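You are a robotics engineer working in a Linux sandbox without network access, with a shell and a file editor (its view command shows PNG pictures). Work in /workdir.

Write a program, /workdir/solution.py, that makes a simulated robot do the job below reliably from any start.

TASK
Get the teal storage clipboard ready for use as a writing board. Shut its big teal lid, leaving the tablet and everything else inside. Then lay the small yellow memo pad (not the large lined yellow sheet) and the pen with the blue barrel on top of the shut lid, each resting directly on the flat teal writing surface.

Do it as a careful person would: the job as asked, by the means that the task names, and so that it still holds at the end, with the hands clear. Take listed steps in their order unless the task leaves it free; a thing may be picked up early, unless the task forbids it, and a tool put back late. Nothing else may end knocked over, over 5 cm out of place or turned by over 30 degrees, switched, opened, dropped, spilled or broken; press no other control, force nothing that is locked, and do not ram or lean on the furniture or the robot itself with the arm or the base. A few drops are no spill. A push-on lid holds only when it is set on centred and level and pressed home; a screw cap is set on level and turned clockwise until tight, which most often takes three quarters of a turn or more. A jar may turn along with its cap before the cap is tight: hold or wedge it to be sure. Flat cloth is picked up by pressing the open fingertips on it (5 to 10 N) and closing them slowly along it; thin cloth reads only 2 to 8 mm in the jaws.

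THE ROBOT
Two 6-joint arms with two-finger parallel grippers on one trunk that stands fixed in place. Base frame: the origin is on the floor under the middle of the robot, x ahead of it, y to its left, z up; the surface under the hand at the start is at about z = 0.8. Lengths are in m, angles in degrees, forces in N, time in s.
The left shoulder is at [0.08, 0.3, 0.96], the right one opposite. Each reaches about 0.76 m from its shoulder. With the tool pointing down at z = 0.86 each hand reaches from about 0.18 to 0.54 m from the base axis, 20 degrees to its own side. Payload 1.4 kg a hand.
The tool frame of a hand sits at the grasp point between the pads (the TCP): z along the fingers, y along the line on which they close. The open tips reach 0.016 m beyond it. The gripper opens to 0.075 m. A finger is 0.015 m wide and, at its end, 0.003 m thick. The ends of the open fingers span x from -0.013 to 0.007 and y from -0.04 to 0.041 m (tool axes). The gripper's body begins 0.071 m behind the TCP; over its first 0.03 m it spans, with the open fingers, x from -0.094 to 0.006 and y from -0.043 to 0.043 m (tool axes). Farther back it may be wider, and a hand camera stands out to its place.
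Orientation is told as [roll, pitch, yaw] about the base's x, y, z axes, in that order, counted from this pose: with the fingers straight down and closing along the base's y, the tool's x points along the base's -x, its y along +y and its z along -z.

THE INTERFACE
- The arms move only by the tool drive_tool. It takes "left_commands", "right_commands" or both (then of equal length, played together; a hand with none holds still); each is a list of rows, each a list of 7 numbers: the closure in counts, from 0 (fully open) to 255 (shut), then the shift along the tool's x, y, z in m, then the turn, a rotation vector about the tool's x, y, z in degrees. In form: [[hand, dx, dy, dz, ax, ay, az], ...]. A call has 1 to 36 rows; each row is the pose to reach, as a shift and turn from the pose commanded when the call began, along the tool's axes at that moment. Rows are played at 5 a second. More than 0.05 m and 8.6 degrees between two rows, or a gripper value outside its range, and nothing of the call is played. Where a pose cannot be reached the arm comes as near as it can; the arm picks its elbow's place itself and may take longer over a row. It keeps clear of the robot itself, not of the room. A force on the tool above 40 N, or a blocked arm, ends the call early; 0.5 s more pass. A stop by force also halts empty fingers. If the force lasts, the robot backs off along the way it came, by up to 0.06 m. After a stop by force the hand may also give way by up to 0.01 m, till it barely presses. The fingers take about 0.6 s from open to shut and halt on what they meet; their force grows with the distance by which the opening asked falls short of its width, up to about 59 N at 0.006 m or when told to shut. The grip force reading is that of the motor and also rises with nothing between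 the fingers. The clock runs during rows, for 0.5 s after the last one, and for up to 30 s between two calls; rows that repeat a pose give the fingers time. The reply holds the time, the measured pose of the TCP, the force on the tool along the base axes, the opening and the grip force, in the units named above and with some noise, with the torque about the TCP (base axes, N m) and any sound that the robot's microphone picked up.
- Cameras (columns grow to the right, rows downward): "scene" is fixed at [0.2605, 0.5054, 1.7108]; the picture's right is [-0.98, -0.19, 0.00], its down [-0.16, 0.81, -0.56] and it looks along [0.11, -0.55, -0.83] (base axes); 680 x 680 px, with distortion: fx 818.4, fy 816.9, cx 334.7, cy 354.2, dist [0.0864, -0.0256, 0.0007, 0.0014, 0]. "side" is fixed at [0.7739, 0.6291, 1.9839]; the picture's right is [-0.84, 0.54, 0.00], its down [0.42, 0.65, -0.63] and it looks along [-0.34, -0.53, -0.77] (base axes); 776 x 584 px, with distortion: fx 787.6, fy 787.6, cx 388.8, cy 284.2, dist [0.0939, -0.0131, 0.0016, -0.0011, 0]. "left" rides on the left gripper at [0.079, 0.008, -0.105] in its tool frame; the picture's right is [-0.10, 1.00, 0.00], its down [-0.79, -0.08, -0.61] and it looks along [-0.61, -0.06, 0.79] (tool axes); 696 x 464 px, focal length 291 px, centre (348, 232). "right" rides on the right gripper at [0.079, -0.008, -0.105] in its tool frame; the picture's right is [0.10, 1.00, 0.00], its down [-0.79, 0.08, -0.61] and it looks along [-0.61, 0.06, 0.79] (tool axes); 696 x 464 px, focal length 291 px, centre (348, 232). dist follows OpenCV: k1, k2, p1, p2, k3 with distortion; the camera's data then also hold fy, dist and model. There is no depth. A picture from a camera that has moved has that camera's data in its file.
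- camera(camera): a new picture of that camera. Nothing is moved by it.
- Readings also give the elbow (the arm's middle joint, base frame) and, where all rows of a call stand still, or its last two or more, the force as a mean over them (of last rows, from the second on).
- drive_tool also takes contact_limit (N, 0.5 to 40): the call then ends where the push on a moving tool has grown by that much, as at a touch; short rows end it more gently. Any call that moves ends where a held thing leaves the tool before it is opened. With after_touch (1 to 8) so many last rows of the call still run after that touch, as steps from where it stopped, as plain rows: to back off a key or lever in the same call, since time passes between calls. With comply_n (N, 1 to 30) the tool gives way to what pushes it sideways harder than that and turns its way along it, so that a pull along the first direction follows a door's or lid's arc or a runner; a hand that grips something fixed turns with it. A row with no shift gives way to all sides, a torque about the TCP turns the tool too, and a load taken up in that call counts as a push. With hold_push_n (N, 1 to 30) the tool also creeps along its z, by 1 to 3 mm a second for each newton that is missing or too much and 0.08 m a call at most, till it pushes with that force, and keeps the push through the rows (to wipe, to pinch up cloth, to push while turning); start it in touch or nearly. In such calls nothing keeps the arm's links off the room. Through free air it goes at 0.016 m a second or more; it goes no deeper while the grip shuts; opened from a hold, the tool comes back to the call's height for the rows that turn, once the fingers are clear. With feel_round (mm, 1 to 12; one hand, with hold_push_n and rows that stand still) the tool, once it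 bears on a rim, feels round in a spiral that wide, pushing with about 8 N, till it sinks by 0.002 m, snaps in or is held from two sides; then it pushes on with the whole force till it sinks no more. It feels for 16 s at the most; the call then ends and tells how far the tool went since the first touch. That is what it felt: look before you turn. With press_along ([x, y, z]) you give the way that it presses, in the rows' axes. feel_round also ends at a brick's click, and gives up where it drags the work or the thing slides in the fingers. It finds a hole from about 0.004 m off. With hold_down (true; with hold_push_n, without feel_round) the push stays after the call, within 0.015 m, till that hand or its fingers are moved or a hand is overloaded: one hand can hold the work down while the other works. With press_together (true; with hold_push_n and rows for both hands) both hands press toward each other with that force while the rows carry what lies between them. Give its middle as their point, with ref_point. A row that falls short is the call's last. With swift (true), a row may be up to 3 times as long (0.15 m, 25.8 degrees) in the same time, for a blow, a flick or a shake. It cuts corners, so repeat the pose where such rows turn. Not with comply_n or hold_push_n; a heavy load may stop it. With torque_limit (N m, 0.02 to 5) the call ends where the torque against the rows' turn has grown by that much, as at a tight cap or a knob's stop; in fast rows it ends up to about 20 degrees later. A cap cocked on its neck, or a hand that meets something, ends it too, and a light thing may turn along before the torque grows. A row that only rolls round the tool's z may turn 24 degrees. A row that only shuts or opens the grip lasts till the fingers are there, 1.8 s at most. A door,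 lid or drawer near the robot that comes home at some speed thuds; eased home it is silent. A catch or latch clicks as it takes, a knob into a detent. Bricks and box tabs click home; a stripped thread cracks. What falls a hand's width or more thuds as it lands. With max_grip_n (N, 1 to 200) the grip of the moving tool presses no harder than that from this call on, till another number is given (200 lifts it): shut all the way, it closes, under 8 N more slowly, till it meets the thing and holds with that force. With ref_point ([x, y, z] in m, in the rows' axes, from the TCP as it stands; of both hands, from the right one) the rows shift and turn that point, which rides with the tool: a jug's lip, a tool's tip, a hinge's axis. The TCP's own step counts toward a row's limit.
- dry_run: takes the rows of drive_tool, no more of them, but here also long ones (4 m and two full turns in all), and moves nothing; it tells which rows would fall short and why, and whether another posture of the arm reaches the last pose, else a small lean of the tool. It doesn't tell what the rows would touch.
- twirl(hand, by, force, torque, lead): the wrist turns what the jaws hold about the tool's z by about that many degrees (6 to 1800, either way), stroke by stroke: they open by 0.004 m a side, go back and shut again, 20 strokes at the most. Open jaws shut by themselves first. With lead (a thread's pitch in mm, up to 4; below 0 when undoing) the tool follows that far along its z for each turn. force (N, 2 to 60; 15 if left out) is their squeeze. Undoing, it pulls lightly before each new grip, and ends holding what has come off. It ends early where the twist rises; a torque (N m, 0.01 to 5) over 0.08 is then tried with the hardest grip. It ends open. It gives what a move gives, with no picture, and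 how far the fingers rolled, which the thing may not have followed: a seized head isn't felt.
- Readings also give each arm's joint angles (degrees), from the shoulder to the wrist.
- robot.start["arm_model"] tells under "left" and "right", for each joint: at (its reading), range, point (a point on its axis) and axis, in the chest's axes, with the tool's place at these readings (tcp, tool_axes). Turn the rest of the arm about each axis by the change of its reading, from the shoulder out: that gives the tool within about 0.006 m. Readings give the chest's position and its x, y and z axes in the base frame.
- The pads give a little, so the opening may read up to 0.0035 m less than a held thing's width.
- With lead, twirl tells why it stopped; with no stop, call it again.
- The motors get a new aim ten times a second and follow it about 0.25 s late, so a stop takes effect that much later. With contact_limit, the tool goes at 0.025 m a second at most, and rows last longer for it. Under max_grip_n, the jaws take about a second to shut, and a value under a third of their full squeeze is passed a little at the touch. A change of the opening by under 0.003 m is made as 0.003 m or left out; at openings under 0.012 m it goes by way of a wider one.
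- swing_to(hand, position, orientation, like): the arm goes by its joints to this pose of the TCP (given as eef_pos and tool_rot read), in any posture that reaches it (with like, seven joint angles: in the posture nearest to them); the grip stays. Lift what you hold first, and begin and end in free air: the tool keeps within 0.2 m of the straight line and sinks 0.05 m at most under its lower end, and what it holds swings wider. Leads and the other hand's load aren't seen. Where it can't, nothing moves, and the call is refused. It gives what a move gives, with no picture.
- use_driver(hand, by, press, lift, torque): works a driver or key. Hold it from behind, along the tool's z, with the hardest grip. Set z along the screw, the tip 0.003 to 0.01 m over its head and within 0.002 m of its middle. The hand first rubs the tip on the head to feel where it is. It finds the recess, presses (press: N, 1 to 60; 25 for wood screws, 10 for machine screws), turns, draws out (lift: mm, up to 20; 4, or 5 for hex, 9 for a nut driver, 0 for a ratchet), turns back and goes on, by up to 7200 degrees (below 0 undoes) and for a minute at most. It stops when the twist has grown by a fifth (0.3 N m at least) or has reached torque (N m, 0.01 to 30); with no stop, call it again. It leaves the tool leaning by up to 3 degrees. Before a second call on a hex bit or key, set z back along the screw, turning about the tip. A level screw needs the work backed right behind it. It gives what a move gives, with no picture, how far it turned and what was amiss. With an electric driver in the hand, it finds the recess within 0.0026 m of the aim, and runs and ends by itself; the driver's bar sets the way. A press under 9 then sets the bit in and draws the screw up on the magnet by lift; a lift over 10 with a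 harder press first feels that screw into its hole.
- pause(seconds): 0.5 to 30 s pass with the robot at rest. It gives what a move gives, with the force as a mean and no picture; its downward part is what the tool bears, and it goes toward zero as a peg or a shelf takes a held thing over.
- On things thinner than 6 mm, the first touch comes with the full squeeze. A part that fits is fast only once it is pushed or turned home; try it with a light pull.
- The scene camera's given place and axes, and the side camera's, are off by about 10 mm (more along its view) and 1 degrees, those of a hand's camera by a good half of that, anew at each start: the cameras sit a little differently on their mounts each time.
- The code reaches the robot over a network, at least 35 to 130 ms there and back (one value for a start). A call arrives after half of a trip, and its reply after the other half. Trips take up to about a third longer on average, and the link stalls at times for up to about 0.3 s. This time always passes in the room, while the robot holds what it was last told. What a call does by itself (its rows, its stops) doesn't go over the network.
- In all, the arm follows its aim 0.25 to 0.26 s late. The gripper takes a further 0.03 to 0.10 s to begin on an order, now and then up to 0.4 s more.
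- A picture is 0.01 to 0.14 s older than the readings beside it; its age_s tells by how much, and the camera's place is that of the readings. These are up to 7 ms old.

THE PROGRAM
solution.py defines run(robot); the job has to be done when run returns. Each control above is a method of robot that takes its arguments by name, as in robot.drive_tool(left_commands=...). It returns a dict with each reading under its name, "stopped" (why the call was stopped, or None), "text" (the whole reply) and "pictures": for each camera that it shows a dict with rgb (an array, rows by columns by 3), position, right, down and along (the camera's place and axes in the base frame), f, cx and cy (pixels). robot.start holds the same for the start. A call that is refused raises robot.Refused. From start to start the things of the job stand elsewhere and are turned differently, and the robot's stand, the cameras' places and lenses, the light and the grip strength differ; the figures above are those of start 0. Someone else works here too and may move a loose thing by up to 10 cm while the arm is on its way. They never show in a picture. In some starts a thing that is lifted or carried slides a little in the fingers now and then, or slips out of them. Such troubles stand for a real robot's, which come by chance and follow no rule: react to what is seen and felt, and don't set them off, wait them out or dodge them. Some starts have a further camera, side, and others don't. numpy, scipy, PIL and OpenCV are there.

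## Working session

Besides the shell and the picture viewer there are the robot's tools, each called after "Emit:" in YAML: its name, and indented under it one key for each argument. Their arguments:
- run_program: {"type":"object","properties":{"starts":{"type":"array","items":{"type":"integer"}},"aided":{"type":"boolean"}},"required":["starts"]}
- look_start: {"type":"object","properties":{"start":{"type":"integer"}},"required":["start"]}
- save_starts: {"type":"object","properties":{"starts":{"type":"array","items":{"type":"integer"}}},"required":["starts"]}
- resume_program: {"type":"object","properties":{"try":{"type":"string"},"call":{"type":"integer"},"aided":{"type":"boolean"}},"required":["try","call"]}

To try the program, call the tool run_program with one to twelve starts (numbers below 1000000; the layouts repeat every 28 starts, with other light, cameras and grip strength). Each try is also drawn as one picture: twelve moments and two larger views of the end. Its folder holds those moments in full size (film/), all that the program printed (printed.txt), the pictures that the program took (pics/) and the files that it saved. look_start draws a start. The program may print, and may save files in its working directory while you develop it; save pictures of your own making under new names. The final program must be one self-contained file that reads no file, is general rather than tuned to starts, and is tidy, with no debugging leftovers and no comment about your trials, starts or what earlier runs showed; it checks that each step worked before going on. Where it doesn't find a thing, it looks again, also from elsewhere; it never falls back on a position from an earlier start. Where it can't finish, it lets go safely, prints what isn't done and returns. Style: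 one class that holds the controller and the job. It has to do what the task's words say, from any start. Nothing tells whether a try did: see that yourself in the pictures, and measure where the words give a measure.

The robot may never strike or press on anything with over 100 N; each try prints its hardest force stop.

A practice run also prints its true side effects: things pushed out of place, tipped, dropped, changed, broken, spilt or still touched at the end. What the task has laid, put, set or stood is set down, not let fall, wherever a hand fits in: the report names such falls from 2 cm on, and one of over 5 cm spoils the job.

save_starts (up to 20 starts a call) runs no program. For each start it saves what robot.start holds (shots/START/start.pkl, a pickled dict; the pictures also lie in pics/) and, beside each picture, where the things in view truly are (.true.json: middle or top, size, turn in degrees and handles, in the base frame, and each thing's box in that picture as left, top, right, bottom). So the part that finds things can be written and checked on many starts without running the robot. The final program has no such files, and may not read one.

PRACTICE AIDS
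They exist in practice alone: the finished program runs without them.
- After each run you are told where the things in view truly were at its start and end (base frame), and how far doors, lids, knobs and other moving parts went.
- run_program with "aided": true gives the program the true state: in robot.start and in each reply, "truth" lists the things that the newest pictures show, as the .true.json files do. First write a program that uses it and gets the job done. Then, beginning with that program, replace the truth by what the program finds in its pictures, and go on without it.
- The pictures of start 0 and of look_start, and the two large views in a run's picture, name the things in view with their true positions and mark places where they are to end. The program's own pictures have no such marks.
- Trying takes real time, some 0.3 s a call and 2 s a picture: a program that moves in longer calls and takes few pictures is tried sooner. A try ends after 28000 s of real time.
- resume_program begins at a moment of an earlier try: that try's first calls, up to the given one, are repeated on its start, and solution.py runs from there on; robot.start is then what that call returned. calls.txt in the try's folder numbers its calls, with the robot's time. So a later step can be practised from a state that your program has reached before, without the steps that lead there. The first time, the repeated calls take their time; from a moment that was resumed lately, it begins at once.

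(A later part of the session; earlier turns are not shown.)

Emit:
run_program:
  starts: [14,15,16,17,18,19,20]

```text
start 14: the program ran to its end; ended at 143 s after 79 calls; force stops 0; side effects: none; picture: runs/023_start14/film.png
truly, at the start (base frame, m): teal clipboard lid middle [0.449, 0.082, 0.941], turned to 91.0 degrees (shut 0.0, open 110.0); memo pad middle [0.358, -0.255, 0.804], turned -81.0 degrees; teal clipboard writing board top [0.435, 0.084, 0.941], turned 89.0 degrees; blue ballpoint pen middle [0.534, -0.255, 0.805], turned 112.0 degrees; blue pen button middle [0.561, -0.319, 0.805], slid to -0.0 (shut 0.0, open 0.005); memo pad middle [0.313, -0.109, 0.807], turned -91.0 degrees; lab request pad middle [0.425, 0.515, 0.805], turned -84.0 degrees; visit form middle [0.445, -0.542, 0.8], its own corners [[0.309, -0.429, 0.8], [0.302, -0.645, 0.801], [0.581, -0.655, 0.8], [0.588, -0.439, 0.8]], 100% lying open; teal storage clipboard middle [0.421, -0.052, 0.814], turned -91.0 degrees; tablet middle [0.47, -0.052, 0.81], turned -90.0 degrees; touch stylus middle [0.251, -0.071, 0.807], turned 88.0 degrees; teal clipboard clip middle [0.571, 0.085, 0.941], turned to -0.0 degrees (shut 0.0, open 50.0); teal clipboard latch middle [0.425, 0.071, 1.063], turned to -0.0 degrees (shut 0.0, open 30.0); teal clipboard pen flap middle [0.258, -0.05, 0.825], turned to -0.0 degrees (shut 0.0, open 91.0); pen pot middle [0.715, 0.42, 0.849], turned -90.0 degrees; rubber stamp middle [0.63, 0.585, 0.839], turned -82.0 degrees
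truly, at the end (base frame, m): teal clipboard lid middle [0.446, -0.053, 0.826], turned to -0.0 degrees (shut 0.0, open 110.0); memo pad middle [0.347, -0.053, 0.832], turned -96.0 degrees; teal clipboard writing board top [0.433, -0.053, 0.828], turned -91.0 degrees; blue ballpoint pen middle [0.442, -0.054, 0.833], turned 112.0 degrees; lab request pad middle [0.425, 0.515, 0.805], turned -84.0 degrees; teal clipboard latch middle [0.421, -0.175, 0.812], turned to -0.0 degrees (shut 0.0, open 30.0); blue pen button middle [0.469, -0.118, 0.833], slid to -0.0 (shut 0.0, open 0.005); memo pad middle [0.313, -0.109, 0.807], turned -91.0 degrees; visit form middle [0.445, -0.542, 0.8], its own corners [[0.309, -0.429, 0.8], [0.302, -0.645, 0.801], [0.581, -0.655, 0.8], [0.588, -0.439, 0.8]], 100% lying open; teal storage clipboard middle [0.422, -0.053, 0.814], turned -91.0 degrees; tablet middle [0.47, -0.052, 0.81], turned -90.0 degrees; screen cloth middle [0.392, 0.69, 0.801], its own corners [[0.312, 0.765, 0.801], [0.319, 0.62, 0.801], [0.464, 0.62, 0.801], [0.457, 0.764, 0.801]], 100% lying open; touch stylus middle [0.251, -0.071, 0.807], turned 88.0 degrees; black ballpoint pen middle [0.27, -0.061, 0.808], turned -90.0 degrees; teal clipboard pen flap middle [0.258, -0.05, 0.825], turned to -0.0 degrees (shut 0.0, open 91.0); teal clipboard clip middle [0.569, -0.055, 0.831], turned to -0.0 degrees (shut 0.0, open 50.0)
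truly, parts that move: teal clipboard lid turns from 0 (shut) to 110 (open) degrees: 91 at the start, -0 to 91 on the way, -0 at the end; blue pen button slides from 0 (shut) to 5 (open) mm: -0 at the start, -0 to -0 on the way, -0 at the end; teal clipboard clip turns from 0 (shut) to 50 (open) degrees: -0 at the start, -0 to -0 on the way, -0 at the end; teal clipboard latch turns from 0 (shut) to 30 (open) degrees: -0 at the start, -0 to 8.8 on the way, -0 at the end; teal clipboard pen flap turns from 0 (shut) to 91 (open) degrees: -0 at the start, -0 to -0 on the way, -0 at the end; ink pad lid turns from 0 (shut) to 115 (open) degrees: -0 at the start, -0 to -0 on the way, -0 at the end; black pen button slides from 0 (shut) to 5 (open) mm: -0 at the start, -0 to -0 on the way, -0 at the end; left top drawer slides from 0 (shut) to 420 (open) mm: 0 at the start, 0 to 0 on the way, 0 at the end
The clipboard is ready.

start 15: the program ran to its end; ended at 153 s after 81 calls; force stops 0; side effects: none; picture: runs/023_start15/film.png
truly, at the start (base frame, m): teal clipboard lid middle [0.449, 0.182, 0.941], turned to 91.0 degrees (shut 0.0, open 110.0); memo pad middle [0.472, -0.221, 0.804], turned 50.0 degrees; teal clipboard writing board top [0.435, 0.184, 0.941], turned 89.0 degrees; blue ballpoint pen middle [0.613, -0.184, 0.805], turned 34.0 degrees; visit form middle [0.445, -0.442, 0.8], its own corners [[0.309, -0.329, 0.8], [0.302, -0.545, 0.801], [0.581, -0.555, 0.8], [0.588, -0.339, 0.8]], 100% lying open; blue pen button middle [0.556, -0.223, 0.805], slid to -0.0 (shut 0.0, open 0.005); teal clipboard clip middle [0.571, 0.185, 0.941], turned to -0.0 degrees (shut 0.0, open 50.0); teal clipboard latch middle [0.425,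 0.171, 1.063], turned to -0.0 degrees (shut 0.0, open 30.0); teal storage clipboard middle [0.421, 0.048, 0.814], turned -91.0 degrees; tablet middle [0.47, 0.048, 0.81], turned -90.0 degrees; tablet volume-down key middle [0.507, -0.044, 0.812], slid to -0.0 (shut 0.0, open 0.001); teal clipboard pen flap middle [0.258, 0.05, 0.825], turned to -0.0 degrees (shut 0.0, open 91.0); black ballpoint pen middle [0.27, 0.039, 0.808], turned -90.0 degrees; tablet volume-up key middle [0.529, -0.044, 0.812], slid to -0.0 (shut 0.0, open 0.001); memo pad middle [0.313, -0.009, 0.807], turned -91.0 degrees; tablet power key middle [0.567, -0.044, 0.812], slid to -0.0 (shut 0.0, open 0.001)
truly, at the end (base frame, m): teal clipboard lid middle [0.446, 0.047, 0.826], turned to -0.0 degrees (shut 0.0, open 110.0); memo pad middle [0.342, 0.024, 0.832], turned 96.0 degrees; teal clipboard writing board top [0.433, 0.047, 0.828], turned -91.0 degrees; blue ballpoint pen middle [0.45, 0.023, 0.833], turned -40.0 degrees; visit form middle [0.445, -0.442, 0.8], its own corners [[0.309, -0.329, 0.8], [0.302, -0.545, 0.801], [0.581, -0.555, 0.8], [0.588, -0.339, 0.8]], 100% lying open; lab request pad middle [0.425, 0.615, 0.805], turned -84.0 degrees; teal clipboard latch middle [0.421, -0.075, 0.812], turned to -0.0 degrees (shut 0.0, open 30.0); black pen button middle [0.269, 0.109, 0.808], slid to -0.0 (shut 0.0, open 0.005); blue pen button middle [0.396, 0.067, 0.833], slid to -0.0 (shut 0.0, open 0.005); memo pad middle [0.312, -0.009, 0.807], turned -91.0 degrees; teal clipboard pen flap middle [0.257, 0.051, 0.825], turned to -0.0 degrees (shut 0.0, open 91.0); teal storage clipboard middle [0.421, 0.047, 0.814], turned -91.0 degrees; black ballpoint pen middle [0.27, 0.039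, 0.808], turned -90.0 degrees; tablet middle [0.47, 0.048, 0.81], turned -90.0 degrees; pen pot middle [0.715, 0.52, 0.849], turned -90.0 degrees; touch stylus middle [0.251, 0.029, 0.807], turned 88.0 degrees
truly, parts that move: teal clipboard lid turns from 0 (shut) to 110 (open) degrees: 91 at the start, -0 to 91 on the way, -0 at the end; blue pen button slides from 0 (shut) to 5 (open) mm: -0 at the start, -0 to -0 on the way, -0 at the end; teal clipboard clip turns from 0 (shut) to 50 (open) degrees: -0 at the start, -0 to -0 on the way, -0 at the end; teal clipboard latch turns from 0 (shut) to 30 (open) degrees: -0 at the start, -0 to 7.6 on the way, -0 at the end; tablet volume-down key slides from 0 (shut) to 1 (open) mm: -0 at the start, -0 to -0 on the way, -0 at the end; teal clipboard pen flap turns from 0 (shut) to 91 (open) degrees: -0 at the start, -0 to -0 on the way, -0 at the end; tablet volume-up key slides from 0 (shut) to 1 (open) mm: -0 at the start, -0 to -0 on the way, -0 at the end; tablet power key slides from 0 (shut) to 1 (open) mm: -0 at the start, -0 to -0 on the way, -0 at the end
The clipboard is ready.

start 16: the program ran to its end; ended at 150 s after 79 calls; force stops 0; side effects: none; picture: runs/023_start16/film.png
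truly, at the start (base frame, m): teal clipboard lid middle [0.449, 0.082, 0.941], turned to 91.0 degrees (shut 0.0, open 110.0); memo pad middle [0.344, -0.296, 0.804], turned -86.0 degrees; teal clipboard writing board top [0.435, 0.084, 0.941], turned 89.0 degrees; blue ballpoint pen middle [0.588, -0.238, 0.805], turned 5.0 degrees; blue pen button middle [0.518, -0.245, 0.805], slid to -0.0 (shut 0.0, open 0.005); memo pad middle [0.313, -0.109, 0.807], turned -91.0 degrees; lab request pad middle [0.425, 0.515, 0.805], turned -84.0 degrees; teal storage clipboard middle [0.421, -0.052, 0.814], turned -91.0 degrees; visit form middle [0.445, -0.542, 0.8], its own corners [[0.309, -0.429, 0.8], [0.302, -0.645, 0.801], [0.581, -0.655, 0.8], [0.588, -0.439, 0.8]], 100% lying open; tablet middle [0.47, -0.052, 0.81], turned -90.0 degrees; touch stylus middle [0.251, -0.071, 0.807], turned 88.0 degrees; teal clipboard clip middle [0.571, 0.085, 0.941], turned to -0.0 degrees (shut 0.0, open 50.0); black ballpoint pen middle [0.27, -0.061, 0.808], turned -90.0 degrees; teal clipboard pen flap middle [0.258, -0.05, 0.825], turned to -0.0 degrees (shut 0.0, open 91.0); teal clipboard latch middle [0.425, 0.071, 1.063], turned to -0.0 degrees (shut 0.0, open 30.0); black pen button middle [0.269, 0.009, 0.808], slid to -0.0 (shut 0.0, open 0.005)
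truly, at the end (base frame, m): teal clipboard lid middle [0.446, -0.053, 0.826], turned to -0.0 degrees (shut 0.0, open 110.0); memo pad middle [0.346, -0.055, 0.832], turned -86.0 degrees; teal clipboard writing board top [0.433, -0.053, 0.828], turned -91.0 degrees; blue ballpoint pen middle [0.45, -0.056, 0.833], turned -55.0 degrees; lab request pad middle [0.425, 0.515, 0.805], turned -84.0 degrees; teal clipboard latch middle [0.421, -0.175, 0.812], turned to -0.0 degrees (shut 0.0, open 30.0); memo pad middle [0.312, -0.109, 0.807], turned -91.0 degrees; teal storage clipboard middle [0.421, -0.053, 0.814], turned -91.0 degrees; tablet middle [0.47, -0.052, 0.81], turned -90.0 degrees; visit form middle [0.445, -0.542, 0.8], its own corners [[0.309, -0.429, 0.8], [0.302, -0.645, 0.801], [0.581, -0.655, 0.8], [0.588, -0.439, 0.8]], 100% lying open; touch stylus middle [0.251, -0.071, 0.807], turned 88.0 degrees; black ballpoint pen middle [0.27, -0.061, 0.808], turned -90.0 degrees; teal clipboard pen flap middle [0.257, -0.05, 0.825], turned to -0.0 degrees (shut 0.0, open 91.0); blue pen button middle [0.409, 0.0, 0.833], slid to -0.0 (shut 0.0, open 0.005); teal clipboard clip middle [0.568, -0.055, 0.831], turned to -0.0 degrees (shut 0.0, open 50.0); rubber stamp middle [0.63, 0.585, 0.839], turned -82.0 degrees
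truly, parts that move: teal clipboard lid turns from 0 (shut) to 110 (open) degrees: 91 at the start, -0 to 91 on the way, -0 at the end; blue pen button slides from 0 (shut) to 5 (open) mm: -0 at the start, -0 to -0 on the way, -0 at the end; teal clipboard clip turns from 0 (shut) to 50 (open) degrees: -0 at the start, -0 to -0 on the way, -0 at the end; teal clipboard pen flap turns from 0 (shut) to 91 (open) degrees: -0 at the start, -0 to -0 on the way, -0 at the end; teal clipboard latch turns from 0 (shut) to 30 (open) degrees: -0 at the start, -0 to 8.4 on the way, -0 at the end; black pen button slides from 0 (shut) to 5 (open) mm: -0 at the start, -0 to -0 on the way, -0 at the end; ink pad lid turns from 0 (shut) to 115 (open) degrees: -0 at the start, -0 to -0 on the way, -0 at the end; left top drawer slides from 0 (shut) to 420 (open) mm: 0 at the start, 0 to 0 on the way, 0 at the end
The clipboard is ready.

start 17: the program ran to its end; ended at 161 s after 91 calls; force stops 0; side effects: none; picture: runs/023_start17/film.png
truly, at the start (base frame, m): teal clipboard lid middle [0.399, 0.082, 0.941], turned to 91.0 degrees (shut 0.0, open 110.0); memo pad middle [0.405, -0.281, 0.804], turned -178.0 degrees; teal clipboard writing board top [0.385, 0.084, 0.941], turned 89.0 degrees; blue ballpoint pen middle [0.515, -0.259, 0.805], turned -124.0 degrees; tablet volume-down key middle [0.457, -0.144, 0.812], slid to -0.0 (shut 0.0, open 0.001); tablet volume-up key middle [0.479, -0.144, 0.812], slid to -0.0 (shut 0.0, open 0.001); blue pen button middle [0.553, -0.2, 0.805], slid to -0.0 (shut 0.0, open 0.005); lab request pad middle [0.375, 0.515, 0.805], turned -84.0 degrees; memo pad middle [0.263, -0.109, 0.807], turned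 -91.0 degrees; teal clipboard clip middle [0.521, 0.085, 0.941], turned to -0.0 degrees (shut 0.0, open 50.0); visit form middle [0.395, -0.542, 0.8], its own corners [[0.259, -0.429, 0.8], [0.252, -0.645, 0.801], [0.531, -0.655, 0.8], [0.538, -0.439, 0.8]], 100% lying open; tablet middle [0.42, -0.052, 0.81], turned -90.0 degrees; teal storage clipboard middle [0.371, -0.052, 0.814], turned -91.0 degrees; teal clipboard latch middle [0.375, 0.071, 1.063], turned to -0.0 degrees (shut 0.0, open 30.0); pen pot middle [0.665, 0.42, 0.849], turned -90.0 degrees; touch stylus middle [0.201, -0.071, 0.807], turned 88.0 degrees
truly, at the end (base frame, m): teal clipboard lid middle [0.396, -0.053, 0.826], turned to -0.0 degrees (shut 0.0, open 110.0); memo pad middle [0.299, -0.053, 0.832], turned -89.0 degrees; teal clipboard writing board top [0.383, -0.053, 0.828], turned -91.0 degrees; blue ballpoint pen middle [0.391, -0.052, 0.833], turned 117.0 degrees; lab request pad middle [0.375, 0.515, 0.805], turned -84.0 degrees; teal clipboard latch middle [0.371, -0.174, 0.812], turned to -0.0 degrees (shut 0.0, open 30.0); blue pen button middle [0.423, -0.114, 0.833], slid to -0.0 (shut 0.0, open 0.005); visit form middle [0.395, -0.542, 0.8], its own corners [[0.259, -0.429, 0.8], [0.252, -0.645, 0.801], [0.531, -0.655, 0.8], [0.538, -0.439, 0.8]], 100% lying open; rubber stamp middle [0.58, 0.585, 0.839], turned -82.0 degrees; teal storage clipboard middle [0.371, -0.052, 0.814], turned -91.0 degrees; teal clipboard clip middle [0.518, -0.055, 0.831], turned to -0.0 degrees (shut 0.0, open 50.0); pen pot middle [0.665, 0.42, 0.849], turned -90.0 degrees; screen cloth middle [0.342, 0.69, 0.801], its own corners [[0.262, 0.765, 0.801], [0.269, 0.62, 0.801], [0.414, 0.62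, 0.801], [0.407, 0.764, 0.801]], 100% lying open; touch stylus middle [0.201, -0.071, 0.807], turned 88.0 degrees; black ballpoint pen middle [0.22, -0.06, 0.808], turned -90.0 degrees; teal clipboard pen flap middle [0.207, -0.049, 0.825], turned to -0.0 degrees (shut 0.0, open 91.0)
truly, parts that move: teal clipboard lid turns from 0 (shut) to 110 (open) degrees: 91 at the start, -0 to 91 on the way, -0 at the end; tablet volume-down key slides from 0 (shut) to 1 (open) mm: -0 at the start, -0 to -0 on the way, -0 at the end; tablet volume-up key slides from 0 (shut) to 1 (open) mm: -0 at the start, -0 to -0 on the way, -0 at the end; blue pen button slides from 0 (shut) to 5 (open) mm: -0 at the start, -0 to -0 on the way, -0 at the end; teal clipboard clip turns from 0 (shut) to 50 (open) degrees: -0 at the start, -0 to -0 on the way, -0 at the end; teal clipboard latch turns from 0 (shut) to 30 (open) degrees: -0 at the start, -0 to 8.8 on the way, -0 at the end; ink pad lid turns from 0 (shut) to 115 (open) degrees: -0 at the start, -0 to -0 on the way, -0 at the end; teal clipboard pen flap turns from 0 (shut) to 91 (open) degrees: -0 at the start, -0 to -0 on the way, -0 at the end
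The clipboard is ready.

start 18: the program ran to its end; ended at 152 s after 80 calls; force stops 0; side effects: none; picture: runs/023_start18/film.png
truly, at the start (base frame, m): teal clipboard lid middle [0.449, 0.132, 0.941], turned to 91.0 degrees (shut 0.0, open 110.0); memo pad middle [0.31, -0.312, 0.804], turned 98.0 degrees; teal clipboard writing board top [0.435, 0.134, 0.941], turned 89.0 degrees; blue ballpoint pen middle [0.541, -0.335, 0.805], turned -147.0 degrees; visit form middle [0.445, -0.492, 0.8], its own corners [[0.309, -0.379, 0.8], [0.302, -0.595, 0.801], [0.581, -0.605, 0.8], [0.588, -0.389, 0.8]], 100% lying open; blue pen button middle [0.599, -0.297, 0.805], slid to -0.0 (shut 0.0, open 0.005); teal clipboard clip middle [0.571, 0.135, 0.941], turned to -0.0 degrees (shut 0.0, open 50.0); tablet volume-down key middle [0.507, -0.094, 0.812], slid to -0.0 (shut 0.0, open 0.001); teal clipboard latch middle [0.425, 0.121, 1.063], turned to -0.0 degrees (shut 0.0, open 30.0); tablet volume-up key middle [0.529, -0.094, 0.812], slid to -0.0 (shut 0.0, open 0.001); memo pad middle [0.313, -0.059, 0.807], turned -91.0 degrees; lab request pad middle [0.425, 0.565, 0.805], turned -84.0 degrees; teal storage clipboard middle [0.421, -0.002, 0.814], turned -91.0 degrees; tablet middle [0.47, -0.002, 0.81], turned -90.0 degrees; touch stylus middle [0.251, -0.021, 0.807], turned 88.0 degrees; black ballpoint pen middle [0.27, -0.011, 0.808], turned -90.0 degrees
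truly, at the end (base frame, m): teal clipboard lid middle [0.446, -0.003, 0.826], turned to -0.0 degrees (shut 0.0, open 110.0); memo pad middle [0.349, -0.001, 0.832], turned 98.0 degrees; teal clipboard writing board top [0.433, -0.003, 0.828], turned -91.0 degrees; blue ballpoint pen middle [0.449, -0.003, 0.833], turned -115.0 degrees; lab request pad middle [0.425, 0.565, 0.805], turned -84.0 degrees; teal clipboard latch middle [0.421, -0.124, 0.812], turned to -0.0 degrees (shut 0.0, open 30.0); visit form middle [0.445, -0.492, 0.8], its own corners [[0.309, -0.379, 0.8], [0.302, -0.595, 0.801], [0.581, -0.605, 0.8], [0.588, -0.389, 0.8]], 100% lying open; memo pad middle [0.313, -0.059, 0.807], turned -91.0 degrees; teal storage clipboard middle [0.421, -0.002, 0.814], turned -91.0 degrees; tablet middle [0.47, -0.002, 0.81], turned -90.0 degrees; touch stylus middle [0.251, -0.021, 0.807], turned 88.0 degrees; screen cloth middle [0.392, 0.74, 0.801], its own corners [[0.312, 0.815, 0.801], [0.319, 0.67, 0.801], [0.464, 0.67, 0.801], [0.457, 0.814, 0.801]], 100% lying open; black ballpoint pen middle [0.27, -0.01, 0.808], turned -90.0 degrees; teal clipboard pen flap middle [0.257, 0.001, 0.825], turned to -0.0 degrees (shut 0.0, open 91.0); black pen button middle [0.269, 0.059, 0.808], slid to -0.0 (shut 0.0, open 0.005); blue pen button middle [0.478, 0.06, 0.833], slid to -0.0 (shut 0.0, open 0.005)
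truly, parts that move: teal clipboard lid turns from 0 (shut) to 110 (open) degrees: 91 at the start, -0 to 91 on the way, -0 at the end; blue pen button slides from 0 (shut) to 5 (open) mm: -0 at the start, -0 to -0 on the way, -0 at the end; teal clipboard clip turns from 0 (shut) to 50 (open) degrees: -0 at the start, -0 to -0 on the way, -0 at the end; tablet volume-down key slides from 0 (shut) to 1 (open) mm: -0 at the start, -0 to -0 on the way, -0 at the end; teal clipboard latch turns from 0 (shut) to 30 (open) degrees: -0 at the start, -0 to 9 on the way, -0 at the end; tablet volume-up key slides from 0 (shut) to 1 (open) mm: -0 at the start, -0 to -0 on the way, -0 at the end; teal clipboard pen flap turns from 0 (shut) to 91 (open) degrees: -0 at the start, -0 to -0 on the way, -0 at the end; ink pad lid turns from 0 (shut) to 115 (open) degrees: -0 at the start, -0 to -0 on the way, -0 at the end
The clipboard is ready.

start 19: the program ran to its end; ended at 189 s after 105 calls; force stops 0; side effects: none; picture: runs/023_start19/film.png
truly, at the start (base frame, m): teal clipboard lid middle [0.449, 0.132, 0.941], turned to 91.0 degrees (shut 0.0, open 110.0); memo pad middle [0.482, -0.247, 0.804], turned 17.0 degrees; teal clipboard writing board top [0.435, 0.134, 0.941], turned 89.0 degrees; blue ballpoint pen middle [0.608, -0.292, 0.805], turned 50.0 degrees; blue pen button middle [0.564, -0.346, 0.805], slid to -0.0 (shut 0.0, open 0.005); visit form middle [0.445, -0.492, 0.8], its own corners [[0.309, -0.379, 0.8], [0.302, -0.595, 0.801], [0.581, -0.605, 0.8], [0.588, -0.389, 0.8]], 100% lying open; tablet volume-down key middle [0.507, -0.094, 0.812], slid to -0.0 (shut 0.0, open 0.001); teal clipboard clip middle [0.571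, 0.135, 0.941], turned to -0.0 degrees (shut 0.0, open 50.0); teal clipboard latch middle [0.425, 0.121, 1.063], turned to -0.0 degrees (shut 0.0, open 30.0); tablet volume-up key middle [0.529, -0.094, 0.812], slid to -0.0 (shut 0.0, open 0.001); memo pad middle [0.313, -0.059, 0.807], turned -91.0 degrees; lab request pad middle [0.425, 0.565, 0.805], turned -84.0 degrees; teal storage clipboard middle [0.421, -0.002, 0.814], turned -91.0 degrees; tablet middle [0.47, -0.002, 0.81], turned -90.0 degrees; touch stylus middle [0.251, -0.021, 0.807], turned 88.0 degrees; black ballpoint pen middle [0.27, -0.011, 0.808], turned -90.0 degrees
truly, at the end (base frame, m): teal clipboard lid middle [0.446, -0.003, 0.826], turned to -0.0 degrees (shut 0.0, open 110.0); memo pad middle [0.351, -0.004, 0.832], turned 85.0 degrees; teal clipboard writing board top [0.433, -0.003, 0.828], turned -91.0 degrees; blue ballpoint pen middle [0.429, -0.008, 0.833], turned 95.0 degrees; lab request pad middle [0.425, 0.565, 0.805], turned -84.0 degrees; teal clipboard latch middle [0.421, -0.124, 0.812], turned to -0.0 degrees (shut 0.0, open 30.0); visit form middle [0.445, -0.492, 0.8], its own corners [[0.309, -0.379, 0.8], [0.302, -0.595, 0.801], [0.581, -0.605, 0.8], [0.588, -0.389, 0.8]], 100% lying open; blue pen button middle [0.435, -0.077, 0.833], slid to -0.0 (shut 0.0, open 0.005); memo pad middle [0.313, -0.059, 0.807], turned -91.0 degrees; teal storage clipboard middle [0.421, -0.002, 0.814], turned -91.0 degrees; tablet middle [0.47, -0.002, 0.81], turned -90.0 degrees; touch stylus middle [0.251, -0.021, 0.807], turned 88.0 degrees; black ballpoint pen middle [0.27, -0.01, 0.808], turned -90.0 degrees; screen cloth middle [0.392, 0.74, 0.801], its own corners [[0.312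, 0.815, 0.801], [0.319, 0.67, 0.801], [0.464, 0.67, 0.801], [0.457, 0.814, 0.801]], 100% lying open; teal clipboard pen flap middle [0.258, 0.001, 0.825], turned to -0.0 degrees (shut 0.0, open 91.0); teal clipboard clip middle [0.568, -0.005, 0.831], turned to -0.0 degrees (shut 0.0, open 50.0)
truly, parts that move: teal clipboard lid turns from 0 (shut) to 110 (open) degrees: 91 at the start, -0 to 91 on the way, -0 at the end; blue pen button slides from 0 (shut) to 5 (open) mm: -0 at the start, -0 to -0 on the way, -0 at the end; tablet volume-down key slides from 0 (shut) to 1 (open) mm: -0 at the start, -0 to -0 on the way, -0 at the end; teal clipboard clip turns from 0 (shut) to 50 (open) degrees: -0 at the start, -0 to -0 on the way, -0 at the end; teal clipboard latch turns from 0 (shut) to 30 (open) degrees: -0 at the start, -0 to 8.1 on the way, -0 at the end; tablet volume-up key slides from 0 (shut) to 1 (open) mm: -0 at the start, -0 to -0 on the way, -0 at the end; teal clipboard pen flap turns from 0 (shut) to 91 (open) degrees: -0 at the start, -0 to -0 on the way, -0 at the end; ink pad lid turns from 0 (shut) to 115 (open) degrees: -0 at the start, -0 to -0 on the way, -0 at the end
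The clipboard is ready.

start 20: the program ran to its end; ended at 143 s after 79 calls; force stops 0; side effects: none; picture: runs/023_start20/film.png
truly, at the start (base frame, m): teal clipboard lid middle [0.399, 0.132, 0.941], turned to 91.0 degrees (shut 0.0, open 110.0); memo pad middle [0.357, -0.271, 0.804], turned 35.0 degrees; teal clipboard writing board top [0.385, 0.134, 0.941], turned 89.0 degrees; blue ballpoint pen middle [0.531, -0.213, 0.805], turned -156.0 degrees; visit form middle [0.395, -0.492, 0.8], its own corners [[0.259, -0.379, 0.8], [0.252, -0.595, 0.801], [0.531, -0.605, 0.8], [0.538, -0.389, 0.8]], 100% lying open; teal clipboard clip middle [0.521, 0.135, 0.941], turned to -0.0 degrees (shut 0.0, open 50.0); tablet volume-down key middle [0.457, -0.094, 0.812], slid to -0.0 (shut 0.0, open 0.001); tablet volume-up key middle [0.479, -0.094, 0.812], slid to -0.0 (shut 0.0, open 0.001); blue pen button middle [0.594, -0.184, 0.805], slid to -0.0 (shut 0.0, open 0.005); tablet power key middle [0.517, -0.094, 0.812], slid to -0.0 (shut 0.0, open 0.001); teal clipboard latch middle [0.375, 0.121, 1.063], turned to -0.0 degrees (shut 0.0, open 30.0); lab request pad middle [0.375, 0.565, 0.805], turned -84.0 degrees; memo pad middle [0.263, -0.059, 0.807], turned -91.0 degrees; tablet middle [0.42, -0.002, 0.81], turned -90.0 degrees; teal storage clipboard middle [0.371, -0.002, 0.814], turned -91.0 degrees; black pen button middle [0.219, 0.059, 0.808], slid to -0.0 (shut 0.0, open 0.005)
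truly, at the end (base frame, m): teal clipboard lid middle [0.396, -0.003, 0.826], turned to -0.0 degrees (shut 0.0, open 110.0); memo pad middle [0.297, -0.001, 0.832], turned 80.0 degrees; teal clipboard writing board top [0.383, -0.003, 0.828], turned -91.0 degrees; blue ballpoint pen middle [0.393, 0.006, 0.833], turned 114.0 degrees; lab request pad middle [0.375, 0.565, 0.805], turned -84.0 degrees; teal clipboard latch middle [0.371, -0.124, 0.812], turned to -0.0 degrees (shut 0.0, open 30.0); visit form middle [0.395, -0.492, 0.8], its own corners [[0.259, -0.379, 0.8], [0.252, -0.595, 0.801], [0.531, -0.605, 0.8], [0.538, -0.389, 0.8]], 100% lying open; blue pen button middle [0.422, -0.057, 0.833], slid to -0.0 (shut 0.0, open 0.005); memo pad middle [0.263, -0.059, 0.807], turned -91.0 degrees; rubber stamp middle [0.58, 0.635, 0.839], turned -82.0 degrees; tablet middle [0.42, -0.002, 0.81], turned -90.0 degrees; teal storage clipboard middle [0.371, -0.002, 0.814], turned -91.0 degrees; teal clipboard clip middle [0.518, -0.005, 0.831], turned to -0.0 degrees (shut 0.0, open 50.0); touch stylus middle [0.201, -0.021, 0.807], turned 88.0 degrees; black ballpoint pen middle [0.22, -0.01, 0.808], turned -90.0 degrees; teal clipboard pen flap middle [0.208, 0.001, 0.825], turned to -0.0 degrees (shut 0.0, open 91.0)
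truly, parts that move: teal clipboard lid turns from 0 (shut) to 110 (open) degrees: 91 at the start, -0 to 91 on the way, -0 at the end; teal clipboard clip turns from 0 (shut) to 50 (open) degrees: -0 at the start, -0 to -0 on the way, -0 at the end; tablet volume-down key slides from 0 (shut) to 1 (open) mm: -0 at the start, -0 to -0 on the way, -0 at the end; tablet volume-up key slides from 0 (shut) to 1 (open) mm: -0 at the start, -0 to -0 on the way, -0 at the end; blue pen button slides from 0 (shut) to 5 (open) mm: -0 at the start, -0 to -0 on the way, -0 at the end; tablet power key slides from 0 (shut) to 1 (open) mm: -0 at the start, -0 to -0 on the way, -0 at the end; teal clipboard latch turns from 0 (shut) to 30 (open) degrees: -0 at the start, -0 to 9.5 on the way, -0 at the end; black pen button slides from 0 (shut) to 5 (open) mm: -0 at the start, -0 to -0 on the way, -0 at the end
The clipboard is ready.
```

```bash
cd /workdir && cmp dev/core.py solution.py && wc -l solution.py && ls runs | tail -20 && for s in 17 19; do echo == $s; cat runs/023_start$s/printed.txt; grep -n -i -E "swing|left the|slip" runs/023_start$s/calls.txt | cut -c1-200 | head; done
```

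```text
1112 solution.py
021_start169
021_start171
021_start172
021_start174
021_start175
021_start177
021_start179
022_start170
022_start173
022_start176
022_start178
022_start180
022_start181
023_start14
023_start15
023_start16
023_start17
023_start18
023_start19
023_start20
== 17
The clipboard is ready.
== 19
The clipboard is ready.
51:51 93.6 s swing_to
```

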